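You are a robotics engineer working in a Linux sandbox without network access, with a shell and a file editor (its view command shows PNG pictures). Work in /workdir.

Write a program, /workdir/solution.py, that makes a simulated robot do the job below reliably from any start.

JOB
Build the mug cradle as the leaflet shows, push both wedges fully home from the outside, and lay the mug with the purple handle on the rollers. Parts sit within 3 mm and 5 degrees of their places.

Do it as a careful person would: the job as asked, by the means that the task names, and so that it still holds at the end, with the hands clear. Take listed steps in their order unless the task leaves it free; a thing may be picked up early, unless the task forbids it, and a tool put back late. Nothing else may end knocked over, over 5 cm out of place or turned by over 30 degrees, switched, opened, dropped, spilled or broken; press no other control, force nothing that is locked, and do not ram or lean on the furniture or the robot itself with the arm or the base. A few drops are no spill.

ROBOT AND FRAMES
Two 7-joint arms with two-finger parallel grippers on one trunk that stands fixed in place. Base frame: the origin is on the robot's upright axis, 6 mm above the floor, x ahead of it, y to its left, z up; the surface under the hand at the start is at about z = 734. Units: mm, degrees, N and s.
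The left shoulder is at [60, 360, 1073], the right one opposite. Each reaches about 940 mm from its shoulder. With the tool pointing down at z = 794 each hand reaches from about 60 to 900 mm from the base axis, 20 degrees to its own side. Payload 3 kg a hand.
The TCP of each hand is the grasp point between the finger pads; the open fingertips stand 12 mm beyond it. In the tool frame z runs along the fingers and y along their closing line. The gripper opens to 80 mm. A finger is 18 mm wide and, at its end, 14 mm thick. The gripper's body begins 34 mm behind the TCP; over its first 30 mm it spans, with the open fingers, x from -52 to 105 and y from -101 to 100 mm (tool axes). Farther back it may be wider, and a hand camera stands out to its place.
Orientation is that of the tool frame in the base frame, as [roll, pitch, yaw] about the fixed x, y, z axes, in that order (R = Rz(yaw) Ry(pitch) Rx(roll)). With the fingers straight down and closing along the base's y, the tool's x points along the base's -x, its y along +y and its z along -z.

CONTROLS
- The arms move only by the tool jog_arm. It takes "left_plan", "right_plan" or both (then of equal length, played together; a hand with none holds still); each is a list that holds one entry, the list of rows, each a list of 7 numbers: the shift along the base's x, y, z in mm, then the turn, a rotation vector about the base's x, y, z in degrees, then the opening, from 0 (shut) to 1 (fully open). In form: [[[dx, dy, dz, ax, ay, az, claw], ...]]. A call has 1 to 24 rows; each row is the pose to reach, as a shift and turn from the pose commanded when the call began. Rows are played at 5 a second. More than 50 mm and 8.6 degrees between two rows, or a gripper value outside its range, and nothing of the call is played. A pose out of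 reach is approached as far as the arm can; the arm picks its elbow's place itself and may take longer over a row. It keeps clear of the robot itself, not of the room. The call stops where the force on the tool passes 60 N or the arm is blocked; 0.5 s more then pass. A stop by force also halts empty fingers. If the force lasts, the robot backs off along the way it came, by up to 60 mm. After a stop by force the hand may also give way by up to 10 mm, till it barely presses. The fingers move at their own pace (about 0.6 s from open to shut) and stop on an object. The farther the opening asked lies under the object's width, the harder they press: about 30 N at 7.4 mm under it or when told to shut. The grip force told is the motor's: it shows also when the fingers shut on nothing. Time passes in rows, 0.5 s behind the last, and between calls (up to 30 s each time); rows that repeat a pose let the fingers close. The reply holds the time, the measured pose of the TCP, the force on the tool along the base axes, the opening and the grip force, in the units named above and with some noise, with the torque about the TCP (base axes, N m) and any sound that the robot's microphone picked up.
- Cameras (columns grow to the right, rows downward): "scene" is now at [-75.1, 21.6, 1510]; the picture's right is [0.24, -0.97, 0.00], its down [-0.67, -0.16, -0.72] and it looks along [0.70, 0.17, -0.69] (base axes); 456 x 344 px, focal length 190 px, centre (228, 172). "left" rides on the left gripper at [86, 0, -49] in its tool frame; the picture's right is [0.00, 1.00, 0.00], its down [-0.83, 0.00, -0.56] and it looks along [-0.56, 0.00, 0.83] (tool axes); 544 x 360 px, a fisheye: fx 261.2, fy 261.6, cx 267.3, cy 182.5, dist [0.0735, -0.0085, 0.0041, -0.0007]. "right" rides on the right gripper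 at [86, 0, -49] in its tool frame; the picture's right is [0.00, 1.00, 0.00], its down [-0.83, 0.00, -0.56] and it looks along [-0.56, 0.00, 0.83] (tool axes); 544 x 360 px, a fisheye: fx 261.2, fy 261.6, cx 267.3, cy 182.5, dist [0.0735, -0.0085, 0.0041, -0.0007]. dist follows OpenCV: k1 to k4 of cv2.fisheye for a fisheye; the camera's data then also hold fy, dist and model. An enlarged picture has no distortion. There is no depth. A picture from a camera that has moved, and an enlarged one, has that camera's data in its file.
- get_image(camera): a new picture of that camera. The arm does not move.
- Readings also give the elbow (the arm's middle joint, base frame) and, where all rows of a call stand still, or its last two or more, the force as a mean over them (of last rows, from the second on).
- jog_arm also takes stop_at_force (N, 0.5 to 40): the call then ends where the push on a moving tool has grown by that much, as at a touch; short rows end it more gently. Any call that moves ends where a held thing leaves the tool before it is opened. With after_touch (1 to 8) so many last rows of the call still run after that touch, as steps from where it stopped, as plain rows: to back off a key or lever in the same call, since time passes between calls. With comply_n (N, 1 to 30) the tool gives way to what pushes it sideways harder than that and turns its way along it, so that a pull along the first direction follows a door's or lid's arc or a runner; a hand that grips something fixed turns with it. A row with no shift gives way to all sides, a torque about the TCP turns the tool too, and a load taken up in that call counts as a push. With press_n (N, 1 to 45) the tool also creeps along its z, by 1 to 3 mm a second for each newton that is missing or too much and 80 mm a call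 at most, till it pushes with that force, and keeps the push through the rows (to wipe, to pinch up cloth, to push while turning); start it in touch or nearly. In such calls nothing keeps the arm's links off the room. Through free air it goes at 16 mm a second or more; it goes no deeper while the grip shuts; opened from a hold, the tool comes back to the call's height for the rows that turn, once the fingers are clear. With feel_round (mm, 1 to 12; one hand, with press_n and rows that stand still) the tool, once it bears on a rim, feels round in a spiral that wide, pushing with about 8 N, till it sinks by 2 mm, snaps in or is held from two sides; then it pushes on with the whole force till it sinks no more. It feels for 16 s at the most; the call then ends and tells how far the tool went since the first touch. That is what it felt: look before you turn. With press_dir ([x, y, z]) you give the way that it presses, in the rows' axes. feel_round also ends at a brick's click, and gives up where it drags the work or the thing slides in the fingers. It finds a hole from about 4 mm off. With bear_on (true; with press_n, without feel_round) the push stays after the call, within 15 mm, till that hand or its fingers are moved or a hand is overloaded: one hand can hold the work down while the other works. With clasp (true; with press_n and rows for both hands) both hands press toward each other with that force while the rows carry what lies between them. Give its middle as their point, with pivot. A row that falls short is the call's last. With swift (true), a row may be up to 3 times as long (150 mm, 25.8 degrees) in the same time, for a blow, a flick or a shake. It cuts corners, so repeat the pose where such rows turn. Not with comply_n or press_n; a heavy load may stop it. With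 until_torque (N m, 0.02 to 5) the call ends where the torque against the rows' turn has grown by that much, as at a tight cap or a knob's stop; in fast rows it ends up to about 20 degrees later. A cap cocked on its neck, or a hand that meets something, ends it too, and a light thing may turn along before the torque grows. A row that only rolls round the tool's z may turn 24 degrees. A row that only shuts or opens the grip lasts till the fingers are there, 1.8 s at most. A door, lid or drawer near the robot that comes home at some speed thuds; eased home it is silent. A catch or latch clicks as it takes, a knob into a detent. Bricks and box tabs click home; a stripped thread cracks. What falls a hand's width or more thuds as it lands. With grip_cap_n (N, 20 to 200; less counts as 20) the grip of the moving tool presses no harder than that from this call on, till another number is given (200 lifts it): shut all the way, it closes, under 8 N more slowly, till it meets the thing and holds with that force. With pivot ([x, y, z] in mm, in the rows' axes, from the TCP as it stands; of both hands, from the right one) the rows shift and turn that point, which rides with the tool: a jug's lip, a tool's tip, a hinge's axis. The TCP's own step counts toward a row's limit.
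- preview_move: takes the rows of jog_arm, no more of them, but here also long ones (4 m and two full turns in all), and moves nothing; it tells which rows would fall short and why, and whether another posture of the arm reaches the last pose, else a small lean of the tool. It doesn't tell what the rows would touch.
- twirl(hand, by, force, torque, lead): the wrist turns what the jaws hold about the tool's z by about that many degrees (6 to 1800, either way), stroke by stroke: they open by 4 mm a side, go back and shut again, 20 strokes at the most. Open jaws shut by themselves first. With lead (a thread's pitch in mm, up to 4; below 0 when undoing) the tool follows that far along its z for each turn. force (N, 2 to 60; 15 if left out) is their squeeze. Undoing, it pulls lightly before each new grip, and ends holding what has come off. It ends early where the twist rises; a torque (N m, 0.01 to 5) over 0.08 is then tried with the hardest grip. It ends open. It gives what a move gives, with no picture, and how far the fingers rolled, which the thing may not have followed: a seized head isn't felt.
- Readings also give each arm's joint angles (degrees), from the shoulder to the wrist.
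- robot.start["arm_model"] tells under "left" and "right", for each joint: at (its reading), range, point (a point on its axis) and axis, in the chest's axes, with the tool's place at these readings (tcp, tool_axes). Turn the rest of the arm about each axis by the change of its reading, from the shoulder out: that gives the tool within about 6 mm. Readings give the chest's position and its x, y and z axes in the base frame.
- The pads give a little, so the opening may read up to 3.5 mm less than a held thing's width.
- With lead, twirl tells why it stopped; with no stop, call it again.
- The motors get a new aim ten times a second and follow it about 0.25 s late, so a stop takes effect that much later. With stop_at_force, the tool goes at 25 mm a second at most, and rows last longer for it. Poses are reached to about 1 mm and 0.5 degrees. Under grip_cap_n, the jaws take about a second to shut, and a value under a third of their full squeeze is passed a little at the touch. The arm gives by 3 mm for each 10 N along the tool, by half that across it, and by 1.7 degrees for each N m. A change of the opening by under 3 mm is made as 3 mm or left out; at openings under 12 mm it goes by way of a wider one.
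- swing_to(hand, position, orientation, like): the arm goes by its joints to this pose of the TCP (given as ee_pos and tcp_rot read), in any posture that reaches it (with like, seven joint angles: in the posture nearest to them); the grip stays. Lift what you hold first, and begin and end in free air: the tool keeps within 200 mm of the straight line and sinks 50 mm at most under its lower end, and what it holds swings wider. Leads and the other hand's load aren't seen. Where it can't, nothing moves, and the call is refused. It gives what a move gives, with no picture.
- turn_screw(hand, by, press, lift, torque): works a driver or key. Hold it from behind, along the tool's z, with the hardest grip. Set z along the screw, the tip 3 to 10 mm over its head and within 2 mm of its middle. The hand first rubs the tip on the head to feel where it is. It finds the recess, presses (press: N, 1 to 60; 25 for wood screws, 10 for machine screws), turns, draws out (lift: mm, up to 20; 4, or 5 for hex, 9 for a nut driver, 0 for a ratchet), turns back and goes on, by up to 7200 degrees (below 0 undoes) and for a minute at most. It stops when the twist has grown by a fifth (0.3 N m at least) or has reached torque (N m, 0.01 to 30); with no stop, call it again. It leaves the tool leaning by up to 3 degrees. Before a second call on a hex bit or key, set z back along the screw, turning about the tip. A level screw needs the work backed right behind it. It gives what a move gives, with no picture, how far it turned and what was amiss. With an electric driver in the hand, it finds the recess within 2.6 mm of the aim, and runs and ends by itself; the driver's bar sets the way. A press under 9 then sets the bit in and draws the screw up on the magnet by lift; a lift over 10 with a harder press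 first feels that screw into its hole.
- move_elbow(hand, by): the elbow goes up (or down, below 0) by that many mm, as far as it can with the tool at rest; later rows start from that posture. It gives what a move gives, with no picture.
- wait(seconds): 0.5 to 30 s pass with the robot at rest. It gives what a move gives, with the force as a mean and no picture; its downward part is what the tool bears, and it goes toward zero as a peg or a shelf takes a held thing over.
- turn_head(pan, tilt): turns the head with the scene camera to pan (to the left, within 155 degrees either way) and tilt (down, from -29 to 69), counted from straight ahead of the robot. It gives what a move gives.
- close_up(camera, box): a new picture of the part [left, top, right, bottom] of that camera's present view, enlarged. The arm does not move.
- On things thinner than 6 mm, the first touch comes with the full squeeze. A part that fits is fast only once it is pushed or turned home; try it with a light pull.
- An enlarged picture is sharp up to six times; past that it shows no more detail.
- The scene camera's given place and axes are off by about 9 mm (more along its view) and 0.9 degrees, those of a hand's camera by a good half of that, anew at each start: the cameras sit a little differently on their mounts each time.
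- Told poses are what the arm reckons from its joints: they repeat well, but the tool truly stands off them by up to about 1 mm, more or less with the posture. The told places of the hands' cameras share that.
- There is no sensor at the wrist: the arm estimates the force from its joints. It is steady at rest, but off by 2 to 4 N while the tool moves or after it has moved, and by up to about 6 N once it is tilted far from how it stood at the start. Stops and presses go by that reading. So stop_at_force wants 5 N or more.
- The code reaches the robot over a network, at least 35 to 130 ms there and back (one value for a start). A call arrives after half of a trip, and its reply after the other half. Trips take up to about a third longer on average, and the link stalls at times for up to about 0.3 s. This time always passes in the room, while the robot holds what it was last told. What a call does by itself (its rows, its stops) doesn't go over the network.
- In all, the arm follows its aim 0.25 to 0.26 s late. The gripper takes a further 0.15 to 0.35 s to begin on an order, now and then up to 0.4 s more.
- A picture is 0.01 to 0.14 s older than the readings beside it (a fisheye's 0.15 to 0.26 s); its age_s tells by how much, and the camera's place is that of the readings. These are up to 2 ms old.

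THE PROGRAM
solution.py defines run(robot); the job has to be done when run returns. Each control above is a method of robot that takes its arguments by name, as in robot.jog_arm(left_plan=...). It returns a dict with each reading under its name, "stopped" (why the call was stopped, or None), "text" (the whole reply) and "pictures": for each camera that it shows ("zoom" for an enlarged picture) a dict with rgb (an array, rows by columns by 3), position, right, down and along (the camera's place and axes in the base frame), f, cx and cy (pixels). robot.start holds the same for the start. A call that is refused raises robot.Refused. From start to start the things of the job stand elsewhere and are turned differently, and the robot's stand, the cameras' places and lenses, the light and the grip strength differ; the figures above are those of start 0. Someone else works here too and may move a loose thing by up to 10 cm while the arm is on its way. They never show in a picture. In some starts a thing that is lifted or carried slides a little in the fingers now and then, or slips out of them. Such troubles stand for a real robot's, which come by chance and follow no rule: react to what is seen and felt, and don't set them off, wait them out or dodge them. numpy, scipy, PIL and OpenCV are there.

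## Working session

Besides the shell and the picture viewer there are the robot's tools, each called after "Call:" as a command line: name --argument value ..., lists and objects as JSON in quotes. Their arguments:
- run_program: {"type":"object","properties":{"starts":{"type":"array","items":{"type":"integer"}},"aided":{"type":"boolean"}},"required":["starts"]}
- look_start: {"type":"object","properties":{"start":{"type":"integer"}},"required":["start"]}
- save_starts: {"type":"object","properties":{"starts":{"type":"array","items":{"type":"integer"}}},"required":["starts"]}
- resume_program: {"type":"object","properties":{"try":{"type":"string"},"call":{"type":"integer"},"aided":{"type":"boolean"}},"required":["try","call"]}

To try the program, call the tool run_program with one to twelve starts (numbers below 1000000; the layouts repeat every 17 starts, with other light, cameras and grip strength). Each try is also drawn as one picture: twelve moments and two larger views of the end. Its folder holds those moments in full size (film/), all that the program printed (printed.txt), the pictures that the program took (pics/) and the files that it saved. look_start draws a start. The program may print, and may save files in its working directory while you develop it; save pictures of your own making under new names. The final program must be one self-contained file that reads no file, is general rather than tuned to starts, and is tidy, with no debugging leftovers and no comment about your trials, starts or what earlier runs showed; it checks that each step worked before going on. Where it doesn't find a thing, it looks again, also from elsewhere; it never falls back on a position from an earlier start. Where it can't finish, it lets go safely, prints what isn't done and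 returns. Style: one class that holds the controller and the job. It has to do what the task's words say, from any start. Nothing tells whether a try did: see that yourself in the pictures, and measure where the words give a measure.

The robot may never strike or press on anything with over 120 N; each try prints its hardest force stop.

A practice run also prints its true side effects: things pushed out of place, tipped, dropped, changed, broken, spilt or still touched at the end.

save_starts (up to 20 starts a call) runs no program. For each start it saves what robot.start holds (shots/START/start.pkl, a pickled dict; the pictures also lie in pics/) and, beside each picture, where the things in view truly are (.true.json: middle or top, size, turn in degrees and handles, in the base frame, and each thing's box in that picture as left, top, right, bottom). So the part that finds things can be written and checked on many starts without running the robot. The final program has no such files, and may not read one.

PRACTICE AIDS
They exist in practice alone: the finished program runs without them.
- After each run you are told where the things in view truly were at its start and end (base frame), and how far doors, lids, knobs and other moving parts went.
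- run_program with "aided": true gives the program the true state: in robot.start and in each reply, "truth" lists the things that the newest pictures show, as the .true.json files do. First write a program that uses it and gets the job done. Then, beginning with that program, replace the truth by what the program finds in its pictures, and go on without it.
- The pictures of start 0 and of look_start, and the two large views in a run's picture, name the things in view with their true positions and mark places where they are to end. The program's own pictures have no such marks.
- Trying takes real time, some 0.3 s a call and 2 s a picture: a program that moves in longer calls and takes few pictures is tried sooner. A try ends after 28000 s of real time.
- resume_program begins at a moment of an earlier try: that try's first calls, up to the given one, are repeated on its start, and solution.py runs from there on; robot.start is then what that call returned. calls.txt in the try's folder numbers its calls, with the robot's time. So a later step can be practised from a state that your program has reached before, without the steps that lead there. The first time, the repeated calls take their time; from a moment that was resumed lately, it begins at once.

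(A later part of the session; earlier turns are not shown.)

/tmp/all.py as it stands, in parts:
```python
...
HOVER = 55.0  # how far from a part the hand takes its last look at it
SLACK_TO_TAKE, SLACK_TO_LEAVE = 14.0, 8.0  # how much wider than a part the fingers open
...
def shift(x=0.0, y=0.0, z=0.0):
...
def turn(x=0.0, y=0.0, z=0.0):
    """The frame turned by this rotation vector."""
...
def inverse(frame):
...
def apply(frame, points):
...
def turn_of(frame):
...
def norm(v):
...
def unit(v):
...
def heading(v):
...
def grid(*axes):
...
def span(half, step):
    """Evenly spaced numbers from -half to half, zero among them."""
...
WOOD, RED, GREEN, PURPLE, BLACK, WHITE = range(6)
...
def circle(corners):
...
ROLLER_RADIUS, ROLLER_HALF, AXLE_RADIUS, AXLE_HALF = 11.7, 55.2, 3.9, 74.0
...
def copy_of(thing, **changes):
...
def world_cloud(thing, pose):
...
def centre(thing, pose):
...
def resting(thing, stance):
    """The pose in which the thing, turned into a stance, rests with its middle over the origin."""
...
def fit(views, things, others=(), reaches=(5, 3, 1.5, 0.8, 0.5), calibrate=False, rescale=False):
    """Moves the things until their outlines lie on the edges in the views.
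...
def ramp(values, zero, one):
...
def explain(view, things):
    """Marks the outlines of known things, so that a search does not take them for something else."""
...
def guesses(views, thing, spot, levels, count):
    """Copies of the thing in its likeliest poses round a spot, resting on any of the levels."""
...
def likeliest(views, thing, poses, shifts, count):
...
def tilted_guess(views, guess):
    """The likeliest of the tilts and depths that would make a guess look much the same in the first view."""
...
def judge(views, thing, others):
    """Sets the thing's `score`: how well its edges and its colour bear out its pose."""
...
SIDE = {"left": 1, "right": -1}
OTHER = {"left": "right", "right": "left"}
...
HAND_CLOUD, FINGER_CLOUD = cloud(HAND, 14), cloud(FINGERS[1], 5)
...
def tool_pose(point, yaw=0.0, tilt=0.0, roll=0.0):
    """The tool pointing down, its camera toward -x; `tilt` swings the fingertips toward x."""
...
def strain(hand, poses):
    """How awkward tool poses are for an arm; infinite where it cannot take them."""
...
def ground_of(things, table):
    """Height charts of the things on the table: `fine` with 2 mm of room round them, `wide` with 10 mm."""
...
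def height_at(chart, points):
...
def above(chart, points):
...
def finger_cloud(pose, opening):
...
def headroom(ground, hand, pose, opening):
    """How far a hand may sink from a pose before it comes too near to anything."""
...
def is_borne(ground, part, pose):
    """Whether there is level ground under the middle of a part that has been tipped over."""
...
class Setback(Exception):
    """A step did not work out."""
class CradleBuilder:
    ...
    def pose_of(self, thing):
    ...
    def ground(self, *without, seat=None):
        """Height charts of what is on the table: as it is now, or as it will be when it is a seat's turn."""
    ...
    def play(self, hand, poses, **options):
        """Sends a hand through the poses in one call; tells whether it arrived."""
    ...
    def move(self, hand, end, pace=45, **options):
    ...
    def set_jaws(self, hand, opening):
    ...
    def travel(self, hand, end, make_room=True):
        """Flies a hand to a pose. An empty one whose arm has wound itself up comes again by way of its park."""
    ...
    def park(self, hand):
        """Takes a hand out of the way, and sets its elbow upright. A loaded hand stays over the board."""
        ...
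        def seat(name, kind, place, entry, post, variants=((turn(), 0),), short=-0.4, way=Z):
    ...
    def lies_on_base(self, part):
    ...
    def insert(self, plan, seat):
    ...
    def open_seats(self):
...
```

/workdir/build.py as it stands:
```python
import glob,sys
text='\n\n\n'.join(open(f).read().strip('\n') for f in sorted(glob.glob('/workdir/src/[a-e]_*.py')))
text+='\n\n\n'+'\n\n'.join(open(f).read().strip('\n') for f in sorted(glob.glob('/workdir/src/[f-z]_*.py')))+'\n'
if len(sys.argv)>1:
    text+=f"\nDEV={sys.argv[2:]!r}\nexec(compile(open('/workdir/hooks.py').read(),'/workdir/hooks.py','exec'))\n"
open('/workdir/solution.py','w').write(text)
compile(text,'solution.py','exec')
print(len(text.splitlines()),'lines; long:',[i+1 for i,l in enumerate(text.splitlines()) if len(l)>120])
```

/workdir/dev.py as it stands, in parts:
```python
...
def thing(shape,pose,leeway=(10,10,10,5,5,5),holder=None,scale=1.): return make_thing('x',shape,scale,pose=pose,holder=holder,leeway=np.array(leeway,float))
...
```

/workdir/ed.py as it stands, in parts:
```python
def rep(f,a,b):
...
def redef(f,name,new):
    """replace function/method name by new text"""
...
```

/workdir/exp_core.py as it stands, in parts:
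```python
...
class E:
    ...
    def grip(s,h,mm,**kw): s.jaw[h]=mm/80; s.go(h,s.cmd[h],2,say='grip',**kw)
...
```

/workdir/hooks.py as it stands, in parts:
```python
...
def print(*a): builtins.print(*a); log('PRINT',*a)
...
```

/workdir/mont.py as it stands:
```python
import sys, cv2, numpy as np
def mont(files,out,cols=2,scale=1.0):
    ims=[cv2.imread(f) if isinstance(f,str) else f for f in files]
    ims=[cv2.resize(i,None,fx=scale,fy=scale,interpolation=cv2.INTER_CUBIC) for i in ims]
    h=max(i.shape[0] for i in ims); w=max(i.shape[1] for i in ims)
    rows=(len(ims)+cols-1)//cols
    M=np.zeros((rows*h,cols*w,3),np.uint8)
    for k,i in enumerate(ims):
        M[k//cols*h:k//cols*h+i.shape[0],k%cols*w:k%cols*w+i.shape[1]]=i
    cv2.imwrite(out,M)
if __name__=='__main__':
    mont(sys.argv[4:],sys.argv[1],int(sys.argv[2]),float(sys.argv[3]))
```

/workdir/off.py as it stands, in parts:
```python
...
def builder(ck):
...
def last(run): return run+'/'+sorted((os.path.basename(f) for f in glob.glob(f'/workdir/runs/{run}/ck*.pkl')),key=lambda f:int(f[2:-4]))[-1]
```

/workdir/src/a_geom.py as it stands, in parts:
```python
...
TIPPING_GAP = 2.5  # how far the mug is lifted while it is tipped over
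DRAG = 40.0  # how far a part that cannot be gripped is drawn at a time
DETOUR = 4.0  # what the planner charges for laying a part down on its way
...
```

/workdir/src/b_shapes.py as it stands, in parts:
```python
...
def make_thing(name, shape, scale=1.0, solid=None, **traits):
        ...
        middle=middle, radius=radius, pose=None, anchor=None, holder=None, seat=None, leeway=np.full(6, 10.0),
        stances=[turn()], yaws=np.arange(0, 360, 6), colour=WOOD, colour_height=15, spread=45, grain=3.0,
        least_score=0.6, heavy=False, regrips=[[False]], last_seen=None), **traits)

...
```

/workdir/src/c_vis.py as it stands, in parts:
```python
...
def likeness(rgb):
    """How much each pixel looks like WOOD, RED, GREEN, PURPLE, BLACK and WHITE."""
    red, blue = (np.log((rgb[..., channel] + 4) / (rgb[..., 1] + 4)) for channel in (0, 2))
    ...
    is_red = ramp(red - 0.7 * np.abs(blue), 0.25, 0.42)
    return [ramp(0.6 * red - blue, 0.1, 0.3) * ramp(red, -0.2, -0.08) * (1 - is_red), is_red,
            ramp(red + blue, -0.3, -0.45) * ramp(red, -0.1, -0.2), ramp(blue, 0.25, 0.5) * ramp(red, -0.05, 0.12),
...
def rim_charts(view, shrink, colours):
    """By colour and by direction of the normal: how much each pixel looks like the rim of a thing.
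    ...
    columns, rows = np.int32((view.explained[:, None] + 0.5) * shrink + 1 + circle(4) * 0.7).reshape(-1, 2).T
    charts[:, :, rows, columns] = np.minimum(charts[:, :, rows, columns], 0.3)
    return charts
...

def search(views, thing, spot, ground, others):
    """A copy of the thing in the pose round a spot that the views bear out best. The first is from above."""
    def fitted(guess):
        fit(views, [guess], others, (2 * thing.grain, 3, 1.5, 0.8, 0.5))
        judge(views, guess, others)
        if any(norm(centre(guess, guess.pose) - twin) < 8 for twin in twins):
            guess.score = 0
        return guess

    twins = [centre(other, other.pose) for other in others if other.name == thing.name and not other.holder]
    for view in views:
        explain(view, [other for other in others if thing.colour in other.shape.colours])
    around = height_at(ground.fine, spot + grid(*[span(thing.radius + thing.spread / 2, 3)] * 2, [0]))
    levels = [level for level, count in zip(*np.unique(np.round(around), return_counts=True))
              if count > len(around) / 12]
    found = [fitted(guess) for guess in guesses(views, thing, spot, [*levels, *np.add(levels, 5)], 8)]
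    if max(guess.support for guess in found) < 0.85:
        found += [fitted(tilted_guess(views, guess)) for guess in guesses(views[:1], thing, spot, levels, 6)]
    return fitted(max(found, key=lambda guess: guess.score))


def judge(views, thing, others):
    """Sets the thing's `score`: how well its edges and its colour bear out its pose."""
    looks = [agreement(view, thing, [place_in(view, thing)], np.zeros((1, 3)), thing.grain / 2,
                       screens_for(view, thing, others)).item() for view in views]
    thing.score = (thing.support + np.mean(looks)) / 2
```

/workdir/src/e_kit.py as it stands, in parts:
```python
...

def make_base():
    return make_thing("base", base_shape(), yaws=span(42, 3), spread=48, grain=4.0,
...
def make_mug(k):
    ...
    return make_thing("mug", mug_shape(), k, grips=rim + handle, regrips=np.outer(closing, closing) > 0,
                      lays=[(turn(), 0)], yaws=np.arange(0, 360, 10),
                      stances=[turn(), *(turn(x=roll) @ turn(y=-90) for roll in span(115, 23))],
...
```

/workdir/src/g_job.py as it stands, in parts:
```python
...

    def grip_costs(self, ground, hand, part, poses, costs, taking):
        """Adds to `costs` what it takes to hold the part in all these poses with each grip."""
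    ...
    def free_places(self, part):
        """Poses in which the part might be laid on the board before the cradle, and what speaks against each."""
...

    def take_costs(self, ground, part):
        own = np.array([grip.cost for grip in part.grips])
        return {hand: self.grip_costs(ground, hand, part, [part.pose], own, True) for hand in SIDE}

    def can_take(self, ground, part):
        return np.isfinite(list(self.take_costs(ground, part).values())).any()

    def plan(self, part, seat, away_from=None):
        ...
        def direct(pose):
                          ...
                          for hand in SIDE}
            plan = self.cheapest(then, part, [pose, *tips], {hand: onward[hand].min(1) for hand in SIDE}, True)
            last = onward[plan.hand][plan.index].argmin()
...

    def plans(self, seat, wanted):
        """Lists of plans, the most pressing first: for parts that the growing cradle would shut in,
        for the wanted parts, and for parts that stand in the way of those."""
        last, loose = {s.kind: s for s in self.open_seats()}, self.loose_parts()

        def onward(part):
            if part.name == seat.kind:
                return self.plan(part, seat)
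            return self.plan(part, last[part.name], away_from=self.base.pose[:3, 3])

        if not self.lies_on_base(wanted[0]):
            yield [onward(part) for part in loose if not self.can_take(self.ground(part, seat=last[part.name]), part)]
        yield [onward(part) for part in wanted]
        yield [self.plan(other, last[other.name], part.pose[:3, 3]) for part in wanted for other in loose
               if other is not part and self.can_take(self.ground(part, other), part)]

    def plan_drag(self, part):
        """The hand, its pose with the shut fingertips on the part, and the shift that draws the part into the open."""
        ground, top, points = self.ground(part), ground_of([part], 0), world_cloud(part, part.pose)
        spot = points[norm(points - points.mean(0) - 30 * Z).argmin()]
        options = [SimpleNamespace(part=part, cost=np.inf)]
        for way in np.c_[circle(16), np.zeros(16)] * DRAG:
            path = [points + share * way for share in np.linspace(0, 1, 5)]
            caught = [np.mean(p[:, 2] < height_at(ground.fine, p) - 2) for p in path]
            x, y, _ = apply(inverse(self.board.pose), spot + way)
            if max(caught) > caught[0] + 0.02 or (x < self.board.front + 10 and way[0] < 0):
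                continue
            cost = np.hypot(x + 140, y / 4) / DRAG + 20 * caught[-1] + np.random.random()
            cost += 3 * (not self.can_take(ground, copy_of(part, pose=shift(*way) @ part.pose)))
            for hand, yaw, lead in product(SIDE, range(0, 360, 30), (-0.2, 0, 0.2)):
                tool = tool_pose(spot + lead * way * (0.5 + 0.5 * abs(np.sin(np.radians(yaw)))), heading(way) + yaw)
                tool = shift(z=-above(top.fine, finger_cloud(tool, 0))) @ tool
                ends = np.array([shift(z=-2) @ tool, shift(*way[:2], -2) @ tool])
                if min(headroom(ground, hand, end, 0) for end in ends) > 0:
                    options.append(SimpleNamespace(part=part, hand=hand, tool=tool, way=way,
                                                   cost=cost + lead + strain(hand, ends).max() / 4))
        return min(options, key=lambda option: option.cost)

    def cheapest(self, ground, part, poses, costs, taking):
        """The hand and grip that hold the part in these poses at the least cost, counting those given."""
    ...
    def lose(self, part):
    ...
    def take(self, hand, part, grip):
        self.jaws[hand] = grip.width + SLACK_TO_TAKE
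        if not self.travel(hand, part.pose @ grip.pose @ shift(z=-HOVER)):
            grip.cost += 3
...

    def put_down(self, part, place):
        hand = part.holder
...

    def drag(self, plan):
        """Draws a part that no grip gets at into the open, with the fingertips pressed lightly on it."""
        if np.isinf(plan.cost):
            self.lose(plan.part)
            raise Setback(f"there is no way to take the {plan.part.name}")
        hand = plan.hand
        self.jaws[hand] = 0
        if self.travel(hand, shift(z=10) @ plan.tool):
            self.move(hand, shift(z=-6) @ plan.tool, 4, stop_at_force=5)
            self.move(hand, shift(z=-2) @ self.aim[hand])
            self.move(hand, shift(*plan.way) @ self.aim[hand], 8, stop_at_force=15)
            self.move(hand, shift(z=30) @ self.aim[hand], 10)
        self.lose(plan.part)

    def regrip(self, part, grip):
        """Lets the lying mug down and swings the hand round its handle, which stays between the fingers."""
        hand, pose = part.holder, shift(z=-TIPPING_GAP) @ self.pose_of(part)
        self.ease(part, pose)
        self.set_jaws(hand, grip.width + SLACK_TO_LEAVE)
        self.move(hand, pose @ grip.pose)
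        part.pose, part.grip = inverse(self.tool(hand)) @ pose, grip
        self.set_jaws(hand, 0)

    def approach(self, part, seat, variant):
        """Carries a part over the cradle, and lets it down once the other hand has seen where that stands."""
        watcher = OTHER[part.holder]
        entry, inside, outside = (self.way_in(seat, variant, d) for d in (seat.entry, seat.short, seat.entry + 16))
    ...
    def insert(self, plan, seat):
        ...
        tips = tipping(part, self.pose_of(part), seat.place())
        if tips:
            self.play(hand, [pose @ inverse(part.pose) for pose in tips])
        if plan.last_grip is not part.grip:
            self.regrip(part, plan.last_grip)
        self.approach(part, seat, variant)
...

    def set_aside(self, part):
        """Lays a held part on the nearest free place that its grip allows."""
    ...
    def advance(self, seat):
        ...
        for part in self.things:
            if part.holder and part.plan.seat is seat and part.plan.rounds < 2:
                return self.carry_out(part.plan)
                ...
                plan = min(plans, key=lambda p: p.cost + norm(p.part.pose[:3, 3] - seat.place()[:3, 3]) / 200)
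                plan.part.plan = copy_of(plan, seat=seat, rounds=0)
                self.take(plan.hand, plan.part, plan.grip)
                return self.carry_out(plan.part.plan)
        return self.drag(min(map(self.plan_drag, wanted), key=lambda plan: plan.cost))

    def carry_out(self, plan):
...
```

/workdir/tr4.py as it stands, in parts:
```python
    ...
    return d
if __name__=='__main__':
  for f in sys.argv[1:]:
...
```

```bash
cd /workdir && cat > bench.py <<'E'
"""rank of the true pose among the coarse guesses"""
from tr4 import *
import dev
def cases(kind):
    for f in sorted(glob.glob(f'runs/*/ov/*search_{kind.replace(" ","")}.pkl')):
        try: d=loadp(f)
        except Exception: continue
        t=makers[kind](d['k'])
        tw=[centre(o,o.pose) for o in d['others'] if o.name==kind and not o.holder]
        T=[np.array(u['centre']) for u in d['truth'] or [] if kind in u['name'] and not(kind=='roller' and 'rest' in u['name']) and all(norm(c-u['centre'])>8 for c in tw)]
        T=[c for c in T if np.abs(c-d['spot'])[:2].max()<t.spread]
        if T: yield f,d,t,T[0]
def ranks(C):
    out=[]
    for f,d,t,c in C:
        views,others=d['views'],d['others']
        for v in views: v.charts={}; v.explained=np.zeros((0,2)); explain(v,[o for o in others if t.colour in o.shape.colours])
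        g=ground_of([o for o in others if not o.holder],d['level']-12)
        around=height_at(g.fine,d['spot']+grid(*[span(t.radius+t.spread/2,3)]*2,[0]))
        levels=[l for l,n in zip(*np.unique(np.round(around),return_counts=True)) if n>len(around)/12]
        G=guesses(views,t,d['spot'],[*levels,*np.add(levels,5)],600)
        r=[i for i,g in enumerate(G) if norm(centre(g,g.pose)-c)<9]
        out.append((f[5:].replace('/ov/',':')[:-17],r[0] if r else -1,round(float(G[r[0]].score),2) if r else 0,round(float(next(g for g in G if norm(centre(g,g.pose)-c)>25).score),2)))
    return out
if __name__=='__main__':
    C=list(cases(sys.argv[1]))
    if len(sys.argv)>2: exec(open(sys.argv[2]).read(),vars(dev))
    print(' '.join('%s=%d(%.2f/%.2f)'%o for o in ranks(C)))
E
cat > /tmp/v1.py <<'E'
_lk=likeness
def likeness(rgb):
    L=_lk(rgb); L[0]=np.maximum(L[0],ramp(rgb[...,0],238,250)); return L
E
(OMP_NUM_THREADS=1 python3 bench.py cheek > /tmp/b0.txt &  OMP_NUM_THREADS=1 python3 bench.py cheek /tmp/v1.py > /tmp/b1.txt; wait); cat /tmp/b0.txt /tmp/b1.txt
```

```text
028_start9:0088=-1(0.00/0.45) 028_start9:0110=-1(0.00/0.45) 029_start11:0091=0(0.55/0.44) 032_start118:0091=0(0.52/0.39) 032_start118:0113=0(0.51/0.40) 032_start118:0141=0(0.53/0.47) 032_start118:0275=0(0.50/0.44) 032_start118:0408=0(0.52/0.45) 032_start118:0542=0(0.52/0.45) 032_start118:0564=0(0.55/0.43) 032_start118:0691=0(0.56/0.45) 032_start118:0828=0(0.51/0.44) 033_start201:0092=0(0.44/0.40) 033_start203:0092=0(0.40/0.36) 033_start205:0093=0(0.46/0.40) 033_start207:0120=100(0.34/0.42) 033_start207:0142=5(0.39/0.42) 033_start207:0174=72(0.35/0.45) 033_start207:0217=111(0.34/0.42) 033_start207:0235=2(0.41/0.42) 033_start208:0119=0(0.54/0.41)
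028_start9:0088=-1(0.00/0.46) 028_start9:0110=-1(0.00/0.45) 029_start11:0091=0(0.55/0.44) 032_start118:0091=0(0.52/0.39) 032_start118:0113=0(0.51/0.40) 032_start118:0141=0(0.53/0.47) 032_start118:0275=0(0.50/0.44) 032_start118:0408=0(0.52/0.45) 032_start118:0542=0(0.52/0.45) 032_start118:0564=0(0.55/0.43) 032_start118:0691=0(0.56/0.45) 032_start118:0828=0(0.51/0.44) 033_start201:0092=0(0.44/0.40) 033_start203:0092=0(0.40/0.36) 033_start205:0093=0(0.47/0.40) 033_start207:0120=0(0.45/0.43) 033_start207:0142=0(0.48/0.43) 033_start207:0174=7(0.43/0.47) 033_start207:0217=1(0.45/0.45) 033_start207:0235=0(0.49/0.44) 033_start208:0119=0(0.54/0.41)
```

```bash
cd /workdir && python3 - <<'E'
from ed import *
rep('c','''    """How much each pixel looks like WOOD, RED, GREEN, PURPLE, BLACK and WHITE."""''','''    """How much each pixel looks like WOOD (as glare may be), RED, GREEN, PURPLE, BLACK and WHITE."""''')
rep('c','''    return [ramp(0.6 * red - blue, 0.1, 0.3) * ramp(red, -0.2, -0.08) * (1 - is_red), is_red,''','''    is_wood = np.maximum(ramp(0.6 * red - blue, 0.1, 0.3) * ramp(red, -0.2, -0.08), ramp(rgb[..., 0], 238, 250))
    return [is_wood * (1 - is_red), is_red,''')
E
cat > /tmp/v1.py <<'E'
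import re
exec(re.search(r'def rim_charts.*?return charts',open('/workdir/src/c_vis.py').read(),re.S).group(0).replace('columns], 0.3)','columns], 0.2)'))
E
cat > /tmp/v2.py <<'E'
import __main__
for c in __main__.C: c[2].grain=2.; c[2].yaws=np.arange(0,360,4)
E
(OMP_NUM_THREADS=1 python3 bench.py cheek /tmp/v1.py > /tmp/b0.txt &  time OMP_NUM_THREADS=1 timeout 560 python3 bench.py cheek /tmp/v2.py > /tmp/b1.txt; wait); cat /tmp/b0.txt /tmp/b1.txt
```

```text
028_start9:0088=-1(0.00/0.45) 028_start9:0110=-1(0.00/0.45) 029_start11:0091=0(0.53/0.44) 032_start118:0091=0(0.51/0.39) 032_start118:0113=0(0.49/0.39) 032_start118:0141=0(0.52/0.47) 032_start118:0275=0(0.50/0.44) 032_start118:0408=0(0.52/0.45) 032_start118:0542=0(0.52/0.45) 032_start118:0564=0(0.55/0.43) 032_start118:0691=0(0.56/0.45) 032_start118:0828=0(0.51/0.44) 033_start201:0092=0(0.42/0.40) 033_start203:0092=0(0.40/0.35) 033_start205:0093=0(0.46/0.40) 033_start207:0120=0(0.44/0.43) 033_start207:0142=0(0.47/0.42) 033_start207:0174=15(0.41/0.47) 033_start207:0217=4(0.43/0.45) 033_start207:0235=0(0.48/0.43) 033_start208:0119=0(0.53/0.40)bash:  7576 Killed                     OMP_NUM_THREADS=1 timeout 560 python3 bench.py cheek /tmp/v2.py > /tmp/b1.txt

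real	3m1.247s
user	2m21.943s
sys	0m35.333s
```

```bash
cd /workdir && python3 - <<'E'
from ed import *
redef('c','likeness','''
def likeness(rgb):
    """How much each pixel looks like WOOD (or glare on it), RED, GREEN, PURPLE, BLACK and WHITE."""
    red, blue = (np.log((rgb[..., channel] + 4) / (rgb[..., 1] + 4)) for channel in (0, 2))
    light = rgb.max(-1) / np.float32(np.percentile(rgb[::3, ::3].max(-1), 85) + 1)
    grey = ramp(np.hypot(red, blue), 0.55, 0.35)
    is_red = ramp(red - 0.7 * np.abs(blue), 0.25, 0.42)
    is_wood = ramp(0.6 * red - blue, 0.1, 0.3) * ramp(red, -0.2, -0.08) * (1 - is_red)
    glare = ramp(rgb[..., 0], 238, 250) * cv2.dilate(is_wood, np.ones((5, 5)))
    return [np.maximum(is_wood, glare), is_red,
            ramp(red + blue, -0.3, -0.45) * ramp(red, -0.1, -0.2), ramp(blue, 0.25, 0.5) * ramp(red, -0.05, 0.12),
            ramp(light, 0.56, 0.3) * grey, ramp(light, 0.35, 0.55) * grey]
''')
redef('c','search','''
def search(views, thing, spot, ground, others):
    """A copy of the thing in the pose round a spot that the views bear out best. The first is from above."""
    def best_of(options):
        for guess in options:
            fit(views, [guess], others, (2 * thing.grain, 3, 1.5, 0.8, 0.5))
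            judge(views, guess, others)
            if any(norm(centre(guess, guess.pose) - twin) < 8 for twin in twins):
                guess.score = guess.support = 0
        return max(options, key=lambda guess: guess.score)

    twins = [centre(other, other.pose) for other in others if other.name == thing.name and not other.holder]
    for view in views:
        explain(view, [other for other in others if thing.colour in other.shape.colours])
    around = height_at(ground.fine, spot + grid(*[span(thing.radius + thing.spread / 2, 3)] * 2, [0]))
    levels = [level + lift for level, count in zip(*np.unique(np.round(around), return_counts=True))
              if count > len(around) / 12 for lift in (0, 5)]
    ranked = guesses(views, thing, spot, levels, 40)
    best = best_of(ranked[:8])
    if best.support < 0.85:
        best = best_of([best, *(tilted_guess(views, g) for g in guesses(views[:1], thing, spot, levels[::2], 6))])
    if best.support < 0.75:
        best = best_of([best, *ranked[8:], *guesses(views, thing, centre(best, best.pose), levels, 8)])
    spins = [best.pose @ turn(z=spin) for spin in thing.spins]
    return best_of([best, *likeliest(views, thing, spins, np.zeros((1, 3)), 2)])
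''')
rep('b',"yaws=np.arange(0, 360, 6), colour=WOOD, colour_height=15, spread=45, grain=3.0,\n        least_score=0.6,","yaws=np.arange(0, 360, 6), spins=[0], colour=WOOD, colour_height=15, spread=45,\n        grain=3.0, least_score=0.6,")
rep('e',"lays=[(turn(), 0)], yaws=np.arange(0, 360, 10),","lays=[(turn(), 0)], yaws=np.arange(0, 360, 10), spins=np.arange(0, 360, 4),")
E
python3 lint.py; (OMP_NUM_THREADS=1 python3 tr4.py runs/033_start207/ov/{0038,0550,0570,0638,0648,0664}_search_mug.pkl runs/033_start207/ov/0460*.pkl runs/033_start203/ov/0334*.pkl > /tmp/b0.txt & OMP_NUM_THREADS=1 python3 tr4.py runs/033_start207/ov/{0120,0142,0174,0217,0130}_search_cheek.pkl runs/028_start9/ov/0088*pkl > /tmp/b1.txt; wait); cat /tmp/b0.txt /tmp/b1.txt
```

```text
UNDEF side top
UNDEF a top
unused: ['run', '__init__']
unused local grip_costs {'self'}
033_start207/ov/0038_search_mug 0.63 sup 0.76 [ 0.2 -1.1  1.2] 21
033_start207/ov/0550_search_mug 0.76 sup 0.92 [ 0.2 -0.1  0.7] 13
033_start207/ov/0570_search_mug 0.76 sup 0.92 [ 0.3 -1.   0.8] 6
033_start207/ov/0638_search_mug 0.70 sup 0.96 [-0.5  0.   0.8] 20
033_start207/ov/0648_search_mug 0.73 sup 0.95 [-0.1  0.3 -0.3] 21
033_start207/ov/0664_search_mug 0.73 sup 0.95 [0.  0.2 0.3] 22
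033_start207/ov/0460_search_wedge 0.89 sup 1.00 [ 0.1 -0.   0.6] 9
033_start203/ov/0334_search_wedge 0.90 sup 1.00 [ 0.9 -1.   0.2] 9
033_start207/ov/0120_search_cheek 0.71 sup 0.91 [ 0.2 -0.3 -0.1] 18
033_start207/ov/0142_search_cheek 0.75 sup 0.96 [ 0.2 -0.1  0. ] 17
033_start207/ov/0174_search_cheek 0.69 sup 0.89 [ 0.4 -0.1 -0.2] 17
033_start207/ov/0217_search_cheek 0.69 sup 0.91 [ 0.4 -0.1 -0.2] 17
033_start207/ov/0130_search_cheek 0.39 sup 0.45 [106.1 -60.9 -13.4] 30
028_start9/ov/0088_search_cheek 0.69 sup 0.90 [ 0.6  1.5 -0.7] 23
```

```bash
cd /workdir && python3 - <<'E'
from ed import *
import re
# grip costs and cheapest become plain functions of the kit section
redef('g','grip_costs','')
redef('g','cheapest','')
s=open('src/g_job.py').read().replace('self.grip_costs(','grip_costs(').replace('self.cheapest(','cheapest(').replace('self.take_costs(','take_costs(').replace('self.can_take(','can_take(')
open('src/g_job.py','w').write(s)
redef('g','take_costs','')
redef('g','can_take','')
rep('e','''def make_base():''','''def grip_costs(ground, hand, part, poses, costs, taking):
    """Adds to `costs` what it takes to hold the part in all these poses with each grip."""
    grips = np.array([grip.pose for grip in part.grips])
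    tools = [pose @ grips for pose in poses]
    tools.append(tools[0] @ shift(z=-HOVER) if taking else shift(z=25) @ tools[0])
    costs = costs + strain(hand, np.array(tools)).mean(0)
    for i in np.flatnonzero(np.isfinite(costs)):
        opening = part.grips[i].width + (SLACK_TO_TAKE if taking else SLACK_TO_LEAVE)
        if any(headroom(ground, hand, tool[i], opening) < 0 for tool in tools):
            costs[i] = np.inf
    return costs


def cheapest(ground, part, poses, costs, taking):
    """The hand and grip that hold the part in these poses at the least cost, counting those given."""
    totals = {hand: grip_costs(ground, hand, part, poses, costs[hand], taking) for hand in costs}
    hand = min(totals, key=lambda arm: totals[arm].min())
    index = totals[hand].argmin()
    return SimpleNamespace(part=part, hand=hand, index=index, grip=part.grips[index], place=poses[0],
                           cost=totals[hand][index])


def take_costs(ground, part, taking=True):
    own = np.array([grip.cost for grip in part.grips])
    return {hand: grip_costs(ground, hand, part, [part.pose], own, taking) for hand in SIDE}


def can_take(ground, part):
    return np.isfinite(list(take_costs(ground, part).values())).any()


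def touches(part, spots):
    """Poses of the shut hand, listed like grips, in which the lowest edge of the fingertips is at one of the spots."""
    return [SimpleNamespace(
        pose=inverse(part.pose) @ tool_pose(spot, yaw, tilt) @ shift(-8.75 * np.sign(tilt), 0, -12),
        width=-SLACK_TO_LEAVE, cost=2 * norm(spot - centre(part, part.pose)) / part.radius)
        for spot, yaw, tilt in product(spots, range(0, 360, 15), span(45, 15))]


def drags(part):
    """Ways to shift a part without a grip, as touches and the directions that go with them. The fingertips
    bear on a flat of its top; a roller would turn under them, so it is pushed by its end."""
    if part.name == "roller":
        return [(touches(part, [part.pose[:3, 3] - way * (AXLE_HALF * part.scale + 18) - 3 * Z]), [way])
                for way in unit(part.pose[:3, 0] * [[1, 1, 0], [-1, -1, 0]])]
    top, reach = ground_of([part], 0).fine, span(part.radius, 1.5)
    spots = centre(part, part.pose) + grid(reach, reach, [0])
    around = np.array([height_at(top, spots + [x, y, 0]) for x, y in circle(8) * 4.5])
    spots[:, 2] = around.max(0)
    spots = spots[(around.min(0) > 0) & (np.ptp(around, axis=0) < 4)]
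    return [(touches(part, spots[::len(spots) // 12 + 1]), np.c_[circle(16), np.zeros(16)])] if len(spots) else []


def make_base():''')
redef('g','plan_drag','''
    def plan_drag(self, part):
        """The hand, the touch and the shift that bring a part into the open."""
        ground, points = self.ground(part), world_cloud(part, part.pose)
        options, best = [], SimpleNamespace(part=part, cost=np.inf)
        for grips, directions in drags(part):
            touched = copy_of(part, grips=grips)
            costs = take_costs(ground, touched, False)
            for way in (direction * length for direction in directions for length in DRAGS):
                path = [points + share * way for share in np.linspace(0, 1, 7)]
                caught = [np.mean(p[:, 2] < height_at(ground.fine, p) - 2) for p in path]
                x, y, _ = apply(inverse(self.board.pose), path[-1].mean(0))
                if max(caught) < caught[0] + 0.02 and (x > self.board.front + 10 or way[0] > 0):
                    cost = np.hypot(x + 140, y / 4) / 40 + norm(way) / 30 + 20 * caught[-1]
                    cost += 3 * (not can_take(ground, copy_of(part, pose=shift(*way) @ part.pose)))
                    cost += 3 * sum(norm(points.mean(0) + way - goal) < 25 for goal in part.drawn_to)
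                    options.append((cost, way, touched, costs))
        for cost, way, touched, costs in sorted(options, key=lambda option: option[0]):
            if cost + np.min(list(costs.values())) < best.cost:
                plan = cheapest(ground, touched, [shift(*way * s) @ part.pose for s in (1, 0.6, 0.3)], costs, False)
                best = min(best, copy_of(plan, part=part, way=way, cost=plan.cost + cost), key=lambda p: p.cost)
        return best
''')
redef('g','drag','''
    def drag(self, plan):
        """Shifts a part that no grip gets at into the open, with the shut fingertips; its neighbours may move along."""
        part = plan.part
        if np.isinf(plan.cost):
            self.lose(part)
            raise Setback(f"there is no way to take the {part.name}")
        hand, touch, middle = plan.hand, part.pose @ plan.grip.pose, world_cloud(part, part.pose).mean(0)
        part.drawn_to = [*part.drawn_to, middle + plan.way]
        self.jaws[hand] = 0
        if self.travel(hand, shift(z=15) @ touch):
            if part.name == "roller":
                self.move(hand, touch, 4, stop_at_force=5)
            else:
                self.move(hand, shift(z=-7) @ touch, 3, stop_at_force=5)
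                self.move(hand, shift(z=-1.5) @ self.aim[hand])
            self.move(hand, shift(*plan.way) @ self.aim[hand], 8, stop_at_force=15)
            self.move(hand, shift(z=30) @ self.aim[hand], 10)
        for other in self.loose_parts():
            if norm(centre(other, other.pose) - middle) < part.radius + other.radius:
                self.lose(other)
''')
rep('a',"DRAG = 40.0  # how far a part that cannot be gripped is drawn at a time","DRAGS = 35.0, 65.0  # how far a part that cannot be gripped is shifted at a time")
rep('b',"regrips=[[False]], last_seen=None)","regrips=[[False]], last_seen=None, drawn_to=[])")
redef('g','put_down','''
    def lower(self, part):
        """Lets the held part sink until it rests on what is under it."""
        hand, ground, tool = part.holder, self.ground(), self.aim[part.holder]
        sink = min(above(ground.fine, world_cloud(part, tool @ part.pose)), headroom(ground, hand, tool, part.grip.width))
        self.move(hand, shift(z=-sink) @ tool, stop_at_force=6)

    def put_down(self, part, place):
        self.carry(part, shift(z=25) @ place)
        self.watch_held(part, [part.holder])
        self.lower(part)
        self.let_go(part)
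        self.lose(part)
''')
redef('g','regrip','''
    def regrip(self, part, grip):
        """Lets the lying mug down and swings the hand round its handle, which stays between the fingers."""
        if not is_borne(self.ground(), part, self.pose_of(part)):
            self.carry(part, shift(z=25) @ self.nearest_free_place(part))
        self.lower(part)
        hand, pose = part.holder, self.pose_of(part)
        self.set_jaws(hand, grip.width + SLACK_TO_LEAVE)
        self.move(hand, pose @ grip.pose)
        part.pose, part.grip = inverse(self.tool(hand)) @ pose, grip
        self.set_jaws(hand, 0)
''')
rep('g','''        if tips:
            self.play(hand, [pose @ inverse(part.pose) for pose in tips])
        if plan.last_grip is not part.grip:
''','''        if tips and not self.play(hand, [pose @ inverse(part.pose) for pose in tips]):
            raise Setback("it could not be tipped over")
        if part.heavy and norm(turn_of(part.pose @ plan.last_grip.pose)) > 4:
''')
rep('g','''        self.jaws[hand] = grip.width + SLACK_TO_TAKE
''','''        if part.heavy:
            self.park(OTHER[hand])
        self.jaws[hand] = grip.width + SLACK_TO_TAKE
''')
redef('g','set_aside','''
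    def nearest_free_place(self, part):
        """Where a held part can be laid with its grip. A lying mug must not be able to roll off the board's front."""
        hand, ground, pose = part.holder, self.ground(), self.pose_of(part)
        places, costs = self.free_places(copy_of(part, lays=[*part.lays, (pose, 10)]))
        tools = places @ inverse(part.pose)
        costs += strain(hand, tools) + norm(places[:, :3, 3] - pose[:3, 3]) / 200
        costs += 10 * part.heavy * np.abs(places[:, 1, 2])
        for i in np.argsort(costs)[:np.isfinite(costs).sum()]:
            if (self.has_room(ground, part, places[i])
                    and headroom(ground, hand, tools[i], part.grip.width + SLACK_TO_LEAVE) > -3):
                return places[i]
        raise Setback(f"there is no room to lay the {part.name} down")

    def set_aside(self, part):
        self.put_down(part, self.nearest_free_place(part))
''')
rep('g',"part.plan.rounds < 2:","part.plan.rounds < (4 if part.heavy else 2):")
E
python3 lint.py; cat > t11.py <<'E'
from off import *
def show(me,t):
    t0=time.time(); p=me.plan_drag(t)
    print(t.name,can_take(me.ground(t),t),round(p.cost,1),np.isfinite(p.cost) and (p.hand,apply(t.pose@p.grip.pose,[0,0,12])-centre(t,t.pose),(t.pose@p.grip.pose)[:3,2],p.way,can_take(me.ground(t),copy_of(t,pose=shift(*p.way)@t.pose))),round(time.time()-t0,1))
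for run in ('033_start201','033_start203'):
    me=builder(last(run)); w=[t for t in me.loose_parts() if t.name=='wedge'][0]; print(apply(inverse(me.board.pose),centre(w,w.pose))); show(me,w)
rng=np.random.default_rng(0); k=w.scale
for i in range(10):
    st=turn(z=rng.uniform(0,360))@turn(x=rng.choice([0,90,-90])); P=resting(w,st); c=world_cloud(w,P); side=i%4
    at=[(-80.5*k-c[:,0].max()-1,rng.uniform(-90,90)),(rng.uniform(-80,70),-102.5*k-c[:,1].max()-1),(rng.uniform(-80,70),102.5*k-c[:,1].min()+1),(80.5*k-c[:,0].min()+1,rng.uniform(-90,90))][side]
    w.pose=me.board.pose@shift(*at)@P; print(np.round(at),end=' '); show(me,w)
me=builder(last('033_start205')); R=[t for t in me.things if t.name=='roller']; R[0].pose=shift(793.7,-120.8,760.8)@turn(z=4)
for r in R: show(me,r)
E
python3 t11.py
```

```text
UNDEF side top
UNDEF a top
unused: ['run', '__init__']
[-101.38  -22.01   10.2 ]
wedge False 5.4 ('right', array([11.9 ,  7.14, 16.23]), array([ 0.71, -0.  , -0.71]), array([-35.,   0.,   0.]), np.True_) 0.5
[ -28.81 -134.6     5.54]
wedge False 8.5 ('right', array([ 0.  ,  0.44, 13.74]), array([ 0.  ,  0.5 , -0.87]), array([-35.,   0.,   0.]), np.False_) 0.4
[-99. -83.] wedge False inf False 0.3
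[   2. -116.] wedge False 7.2 ('right', array([-2.86,  4.72,  2.37]), array([ 0.  ,  0.5 , -0.87]), array([-24.87, -60.05,   0.  ]), np.True_) 0.3
[-54. 112.] wedge False inf False 0.3
[100. -68.] wedge False inf False 0.2
[-97.  21.] wedge False inf False 0.4
[  23. -122.] wedge False inf False 0.2
[ 53. 119.] wedge False inf False 0.2
[ 99. -29.] wedge False inf False 0.2
[-97. -49.] wedge False 5.6 ('left', array([-6.87, 10.17,  4.18]), array([ 0.68,  0.18, -0.71]), array([-35.,   0.,   0.]), np.True_) 0.5
[  51. -122.] wedge False inf False 0.2
roller False inf False 0.2
roller False 14.5 ('right', array([-96.87, -11.93,  -0.74]), array([-0.13, -0.22, -0.97]), array([34.96,  1.74, -0.  ]), np.False_) 0.2
```

```bash
cd /workdir && cat > /tmp/d.py <<'E'
import sys; sys.path.insert(0,'/workdir')
from off import *
me=builder(last('033_start203')); w=[t for t in me.loose_parts() if t.name=='wedge'][0]
rng=np.random.default_rng(0); k=w.scale; print(me.base.pose[:3,3],[(t.name,apply(inverse(me.board.pose),centre(t,t.pose)).round()) for t in me.things[3:] if not t.seat])
for i in range(10):
    yaw,lean=rng.uniform(0,360),rng.choice([0,90,-90])
    st=turn(z=yaw)@turn(x=lean); P=resting(w,st); c=world_cloud(w,P); side=i%4
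    at=[(-80.5*k-c[:,0].max()-1,rng.uniform(-90,90)),(rng.uniform(-80,70),-102.5*k-c[:,1].max()-1),(rng.uniform(-80,70),102.5*k-c[:,1].min()+1),(80.5*k-c[:,0].min()+1,rng.uniform(-90,90))][side]
    w.pose=me.board.pose@shift(*at)@P; g=me.ground(w)
    for grips,_ in drags(w):
        T=np.array([w.pose@x.pose for x in grips])
        f=np.array([above(g.fine,finger_cloud(t,0))>.4 for t in T]); h=np.array([above(g.wide,apply(t,HAND_CLOUD))>3.5 for t in T]); s=np.isfinite(np.minimum(strain('left',T),strain('right',T)))
        print(np.round(at),round(yaw),lean,len(T)/168,'finger',f.sum(),'hand',h.sum(),'both',(f&h).sum(),'all',(f&h&s).sum())
E
python3 /tmp/d.py
```

```text
[823.77   2.88 773.56] [('slotted block', array([ 30., 200.,   8.])), ('mug', array([-125.,  313.,   47.])), ('wedge', array([ -29., -135.,    6.]))]
[-99. -83.] 229 90 12.0 finger 231 hand 1 both 1 all 0
[   2. -116.] 218 0 9.0 finger 1192 hand 60 both 54 all 19
[-54. 112.] 1 90 12.0 finger 0 hand 0 both 0 all 0
[100. -68.] 195 -90 12.0 finger 1510 hand 14 both 6 all 0
[-97.  21.] 241 90 12.0 finger 156 hand 0 both 0 all 0
[  23. -122.] 247 90 12.0 finger 865 hand 221 both 92 all 0
[ 53. 119.] 260 -90 12.0 finger 1496 hand 143 both 100 all 0
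[ 99. -29.] 129 90 12.0 finger 1380 hand 23 both 13 all 0
[-97. -49.] 141 0 10.0 finger 508 hand 3 both 3 all 3
[  51. -122.] 283 -90 12.0 finger 1044 hand 191 both 116 all 0
```

```bash
cd /workdir && python3 - <<'E'
from ed import *
rep('e',"range(0, 360, 15), span(45, 15))]","range(0, 360, 10), span(55, 5))]")
E
python3 t11.py
```

```text
[-101.38  -22.01   10.2 ]
wedge False 4.1 ('left', array([ 1.35, -8.38,  3.11]), array([ 0.56, -0.1 , -0.82]), array([-35.,   0.,   0.]), np.True_) 1.6
[ -28.81 -134.6     5.54]
wedge False 8.5 ('right', array([ 0.  ,  0.44, 13.74]), array([ 0.  ,  0.5 , -0.87]), array([-35.,   0.,   0.]), np.False_) 1.7
[-99. -83.] wedge False 5.6 ('right', array([  1.35, -13.03,   8.99]), array([ 0.56,  0.1 , -0.82]), array([-45.96,  45.96,   0.  ]), np.True_) 1.6
[   2. -116.] wedge False 7.2 ('right', array([-2.86,  4.72,  2.37]), array([ 0.  ,  0.5 , -0.87]), array([-24.87, -60.05,   0.  ]), np.True_) 0.8
[-54. 112.] wedge False inf False 1.1
[100. -68.] wedge False inf False 0.5
[-97.  21.] wedge False 5.2 ('right', array([ 5.62,  4.28, 10.67]), array([ 0.77, -0.  , -0.64]), array([-35.,   0.,   0.]), np.True_) 1.9
[  23. -122.] wedge False 10.7 ('right', array([ 4.17, -5.39,  8.35]), array([ 0.09,  0.49, -0.87]), array([-32.34, -13.39,   0.  ]), np.False_) 0.9
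[ 53. 119.] wedge False inf False 0.6
[ 99. -29.] wedge False inf False 0.5
[-97. -49.] wedge False 4.5 ('right', array([-2.94,  8.38,  3.01]), array([ 0.56,  0.1 , -0.82]), array([-35.,   0.,   0.]), np.True_) 1.4
[  51. -122.] wedge False inf False 0.6
roller False inf False 0.3
roller False 14.3 ('right', array([-97.  , -12.16,  -2.24]), array([-0.04, -0.08, -1.  ]), array([34.96,  1.74, -0.  ]), np.False_) 0.4
```

```bash
cd /workdir && python3 - <<'E'
from ed import *
redef('e','touches','''
def touches(part, tools):
    """Those poses of the shut hand that do not run into the part, listed like its grips."""
    top, middle = ground_of([part], 0).fine, centre(part, part.pose)
    return [SimpleNamespace(pose=inverse(part.pose) @ tool, width=-SLACK_TO_LEAVE,
                            cost=2 * norm(apply(tool, 12 * Z) - middle) / part.radius) for tool in tools
            if above(top, finger_cloud(tool, 0)) > -3 and above(top, apply(tool, HAND_CLOUD)) > 5]
''')
redef('e','drags','''
def drags(part):
    """Ways to shift a part without a grip, as touches and the directions that go with them. The lowest edge
    of the fingertips bears on a flat of its top; a roller would turn under them, so it is pushed by its end."""
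    if part.name == "roller":
        reach = AXLE_HALF * part.scale + 18
        return [(touches(part, [tool_pose(part.pose[:3, 3] - way * reach - 3 * Z, heading(way) + yaw, tilt)
                                @ shift(z=-12) for yaw, tilt in grid([0, 90, 180, 270], span(30, 10))]), [way])
                for way in unit(part.pose[:3, 0] * [[1, 1, 0], [-1, -1, 0]])]
    top, reach = ground_of([part], 0).fine, span(part.radius, 1.5)
    spots = centre(part, part.pose) + grid(reach, reach, [0])
    around = np.array([height_at(top, spots + [x, y, 0]) for x, y in circle(8) * 4.5])
    spots[:, 2] = around.max(0)
    spots = spots[(around.min(0) > 0) & (np.ptp(around, axis=0) < 4)]
    tools = [tool_pose(spot, yaw, tilt) @ shift(-8.75 * np.sign(tilt), 0, -12)
             for spot, yaw, tilt in product(spots[::len(spots) // 12 + 1], range(0, 360, 10), span(55, 5))]
    return [(touches(part, tools), np.c_[circle(16), np.zeros(16)])]
''')
rep('g','''        for grips, directions in drags(part):
            touched''','''        for grips, directions in (option for option in drags(part) if option[0]):
            touched''')
redef('g','plans','''
    def plans(self, seat, wanted):
        """Lists of plans, the most pressing first: for parts that the growing cradle would shut in,
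        for the wanted parts, and for parts that stand in the way of those. Grips go before drags."""
        last, loose = {s.kind: s for s in self.open_seats()}, self.loose_parts()

        def onward(part):
            if part.name == seat.kind:
                return self.plan(part, seat)
            return self.plan(part, last[part.name], away_from=self.base.pose[:3, 3])

        if not self.lies_on_base(wanted[0]):
            yield [onward(part) for part in loose if not can_take(self.ground(part, seat=last[part.name]), part)]
            yield [self.plan_drag(part) for part in loose
                   if len(part.drawn_to) < 4 and not can_take(self.ground(*loose, seat=last[part.name]), part)]
        yield [onward(part) for part in wanted]
        yield [self.plan(other, last[other.name], part.pose[:3, 3]) for part in wanted for other in loose
               if other is not part and can_take(self.ground(part, other), part)]
        yield [self.plan_drag(part) for part in wanted]
''')
rep('g','''                plan.part.plan = copy_of(plan, seat=seat, rounds=0)
''','''                if hasattr(plan, "way"):
                    return self.drag(plan)
                plan.part.plan = copy_of(plan, seat=seat, rounds=0)
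''')
rep('g','''        return self.drag(min(map(self.plan_drag, wanted), key=lambda plan: plan.cost))
''','''        for part in wanted:
            self.lose(part)
        raise Setback(f"there is no way to take the {wanted[0].name}")
''')
rep('g','''        part = plan.part
        if np.isinf(plan.cost):
            self.lose(part)
            raise Setback(f"there is no way to take the {part.name}")
        hand, touch, middle = plan.hand, part.pose @ plan.grip.pose, world_cloud(part, part.pose).mean(0)
''','''        part, hand = plan.part, plan.hand
        touch, middle = part.pose @ plan.grip.pose, world_cloud(part, part.pose).mean(0)
''')
rep('g','''        sink = min(above(ground.fine, world_cloud(part, tool @ part.pose)), headroom(ground, hand, tool, part.grip.width))
''','''        sink = min(above(ground.fine, world_cloud(part, tool @ part.pose)),
                   headroom(ground, hand, tool, part.grip.width))
''')
E
python3 lint.py; python3 t11.py | cut -c1-200; python3 build.py dev
```

```text
UNDEF side top
UNDEF a top
unused: ['__init__']
[-101.38  -22.01   10.2 ]
wedge False 4.5 ('left', array([ -1.51, -12.67,   3.11]), array([ 0.56, -0.1 , -0.82]), array([-35.,   0.,   0.]), np.True_) 1.6
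[ -28.81 -134.6     5.54]
wedge False 8.6 ('right', array([ 5.71, -6.35, 13.06]), array([ 0.  ,  0.42, -0.91]), array([-35.,   0.,   0.]), np.False_) 1.9
[-99. -83.] wedge False 5.6 ('right', array([  1.35, -13.03,   8.99]), array([ 0.56,  0.1 , -0.82]), array([-45.96,  45.96,   0.  ]), np.True_) 2.1
[   2. -116.] wedge False 9.9 ('right', array([-8.92, -1.05,  4.18]), array([ 0.12,  0.7 , -0.71]), array([-45.96, -45.96,   0.  ]), np.True_) 0.9
[-54. 112.] wedge False inf False 1.6
[100. -68.] wedge False inf False 1.1
[-97.  21.] wedge False 5.7 ('right', array([ 4.11,  7.59, 10.66]), array([ 0.75, -0.13, -0.64]), array([-35.,   0.,   0.]), np.True_) 2.5
[  23. -122.] wedge False 10.3 ('right', array([ 1.32, -8.24,  8.35]), array([ 0.09,  0.49, -0.87]), array([-32.34, -13.39,   0.  ]), np.False_) 1.5
[ 53. 119.] wedge False inf False 1.1
[ 99. -29.] wedge False inf False 1.0
[-97. -49.] wedge False 4.1 ('left', array([-2.94,  5.89,  3.01]), array([ 0.56, -0.1 , -0.82]), array([-35.,   0.,   0.]), np.True_) 1.3
[  51. -122.] wedge False inf False 1.2
roller False inf False 0.2
roller False 15.4 ('right', array([-92.64,  -4.61,  -3.  ]), array([-0.02,  0.5 , -0.87]), array([34.96,  1.74, -0.  ]), np.False_) 0.2
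1734 lines; long: []
```

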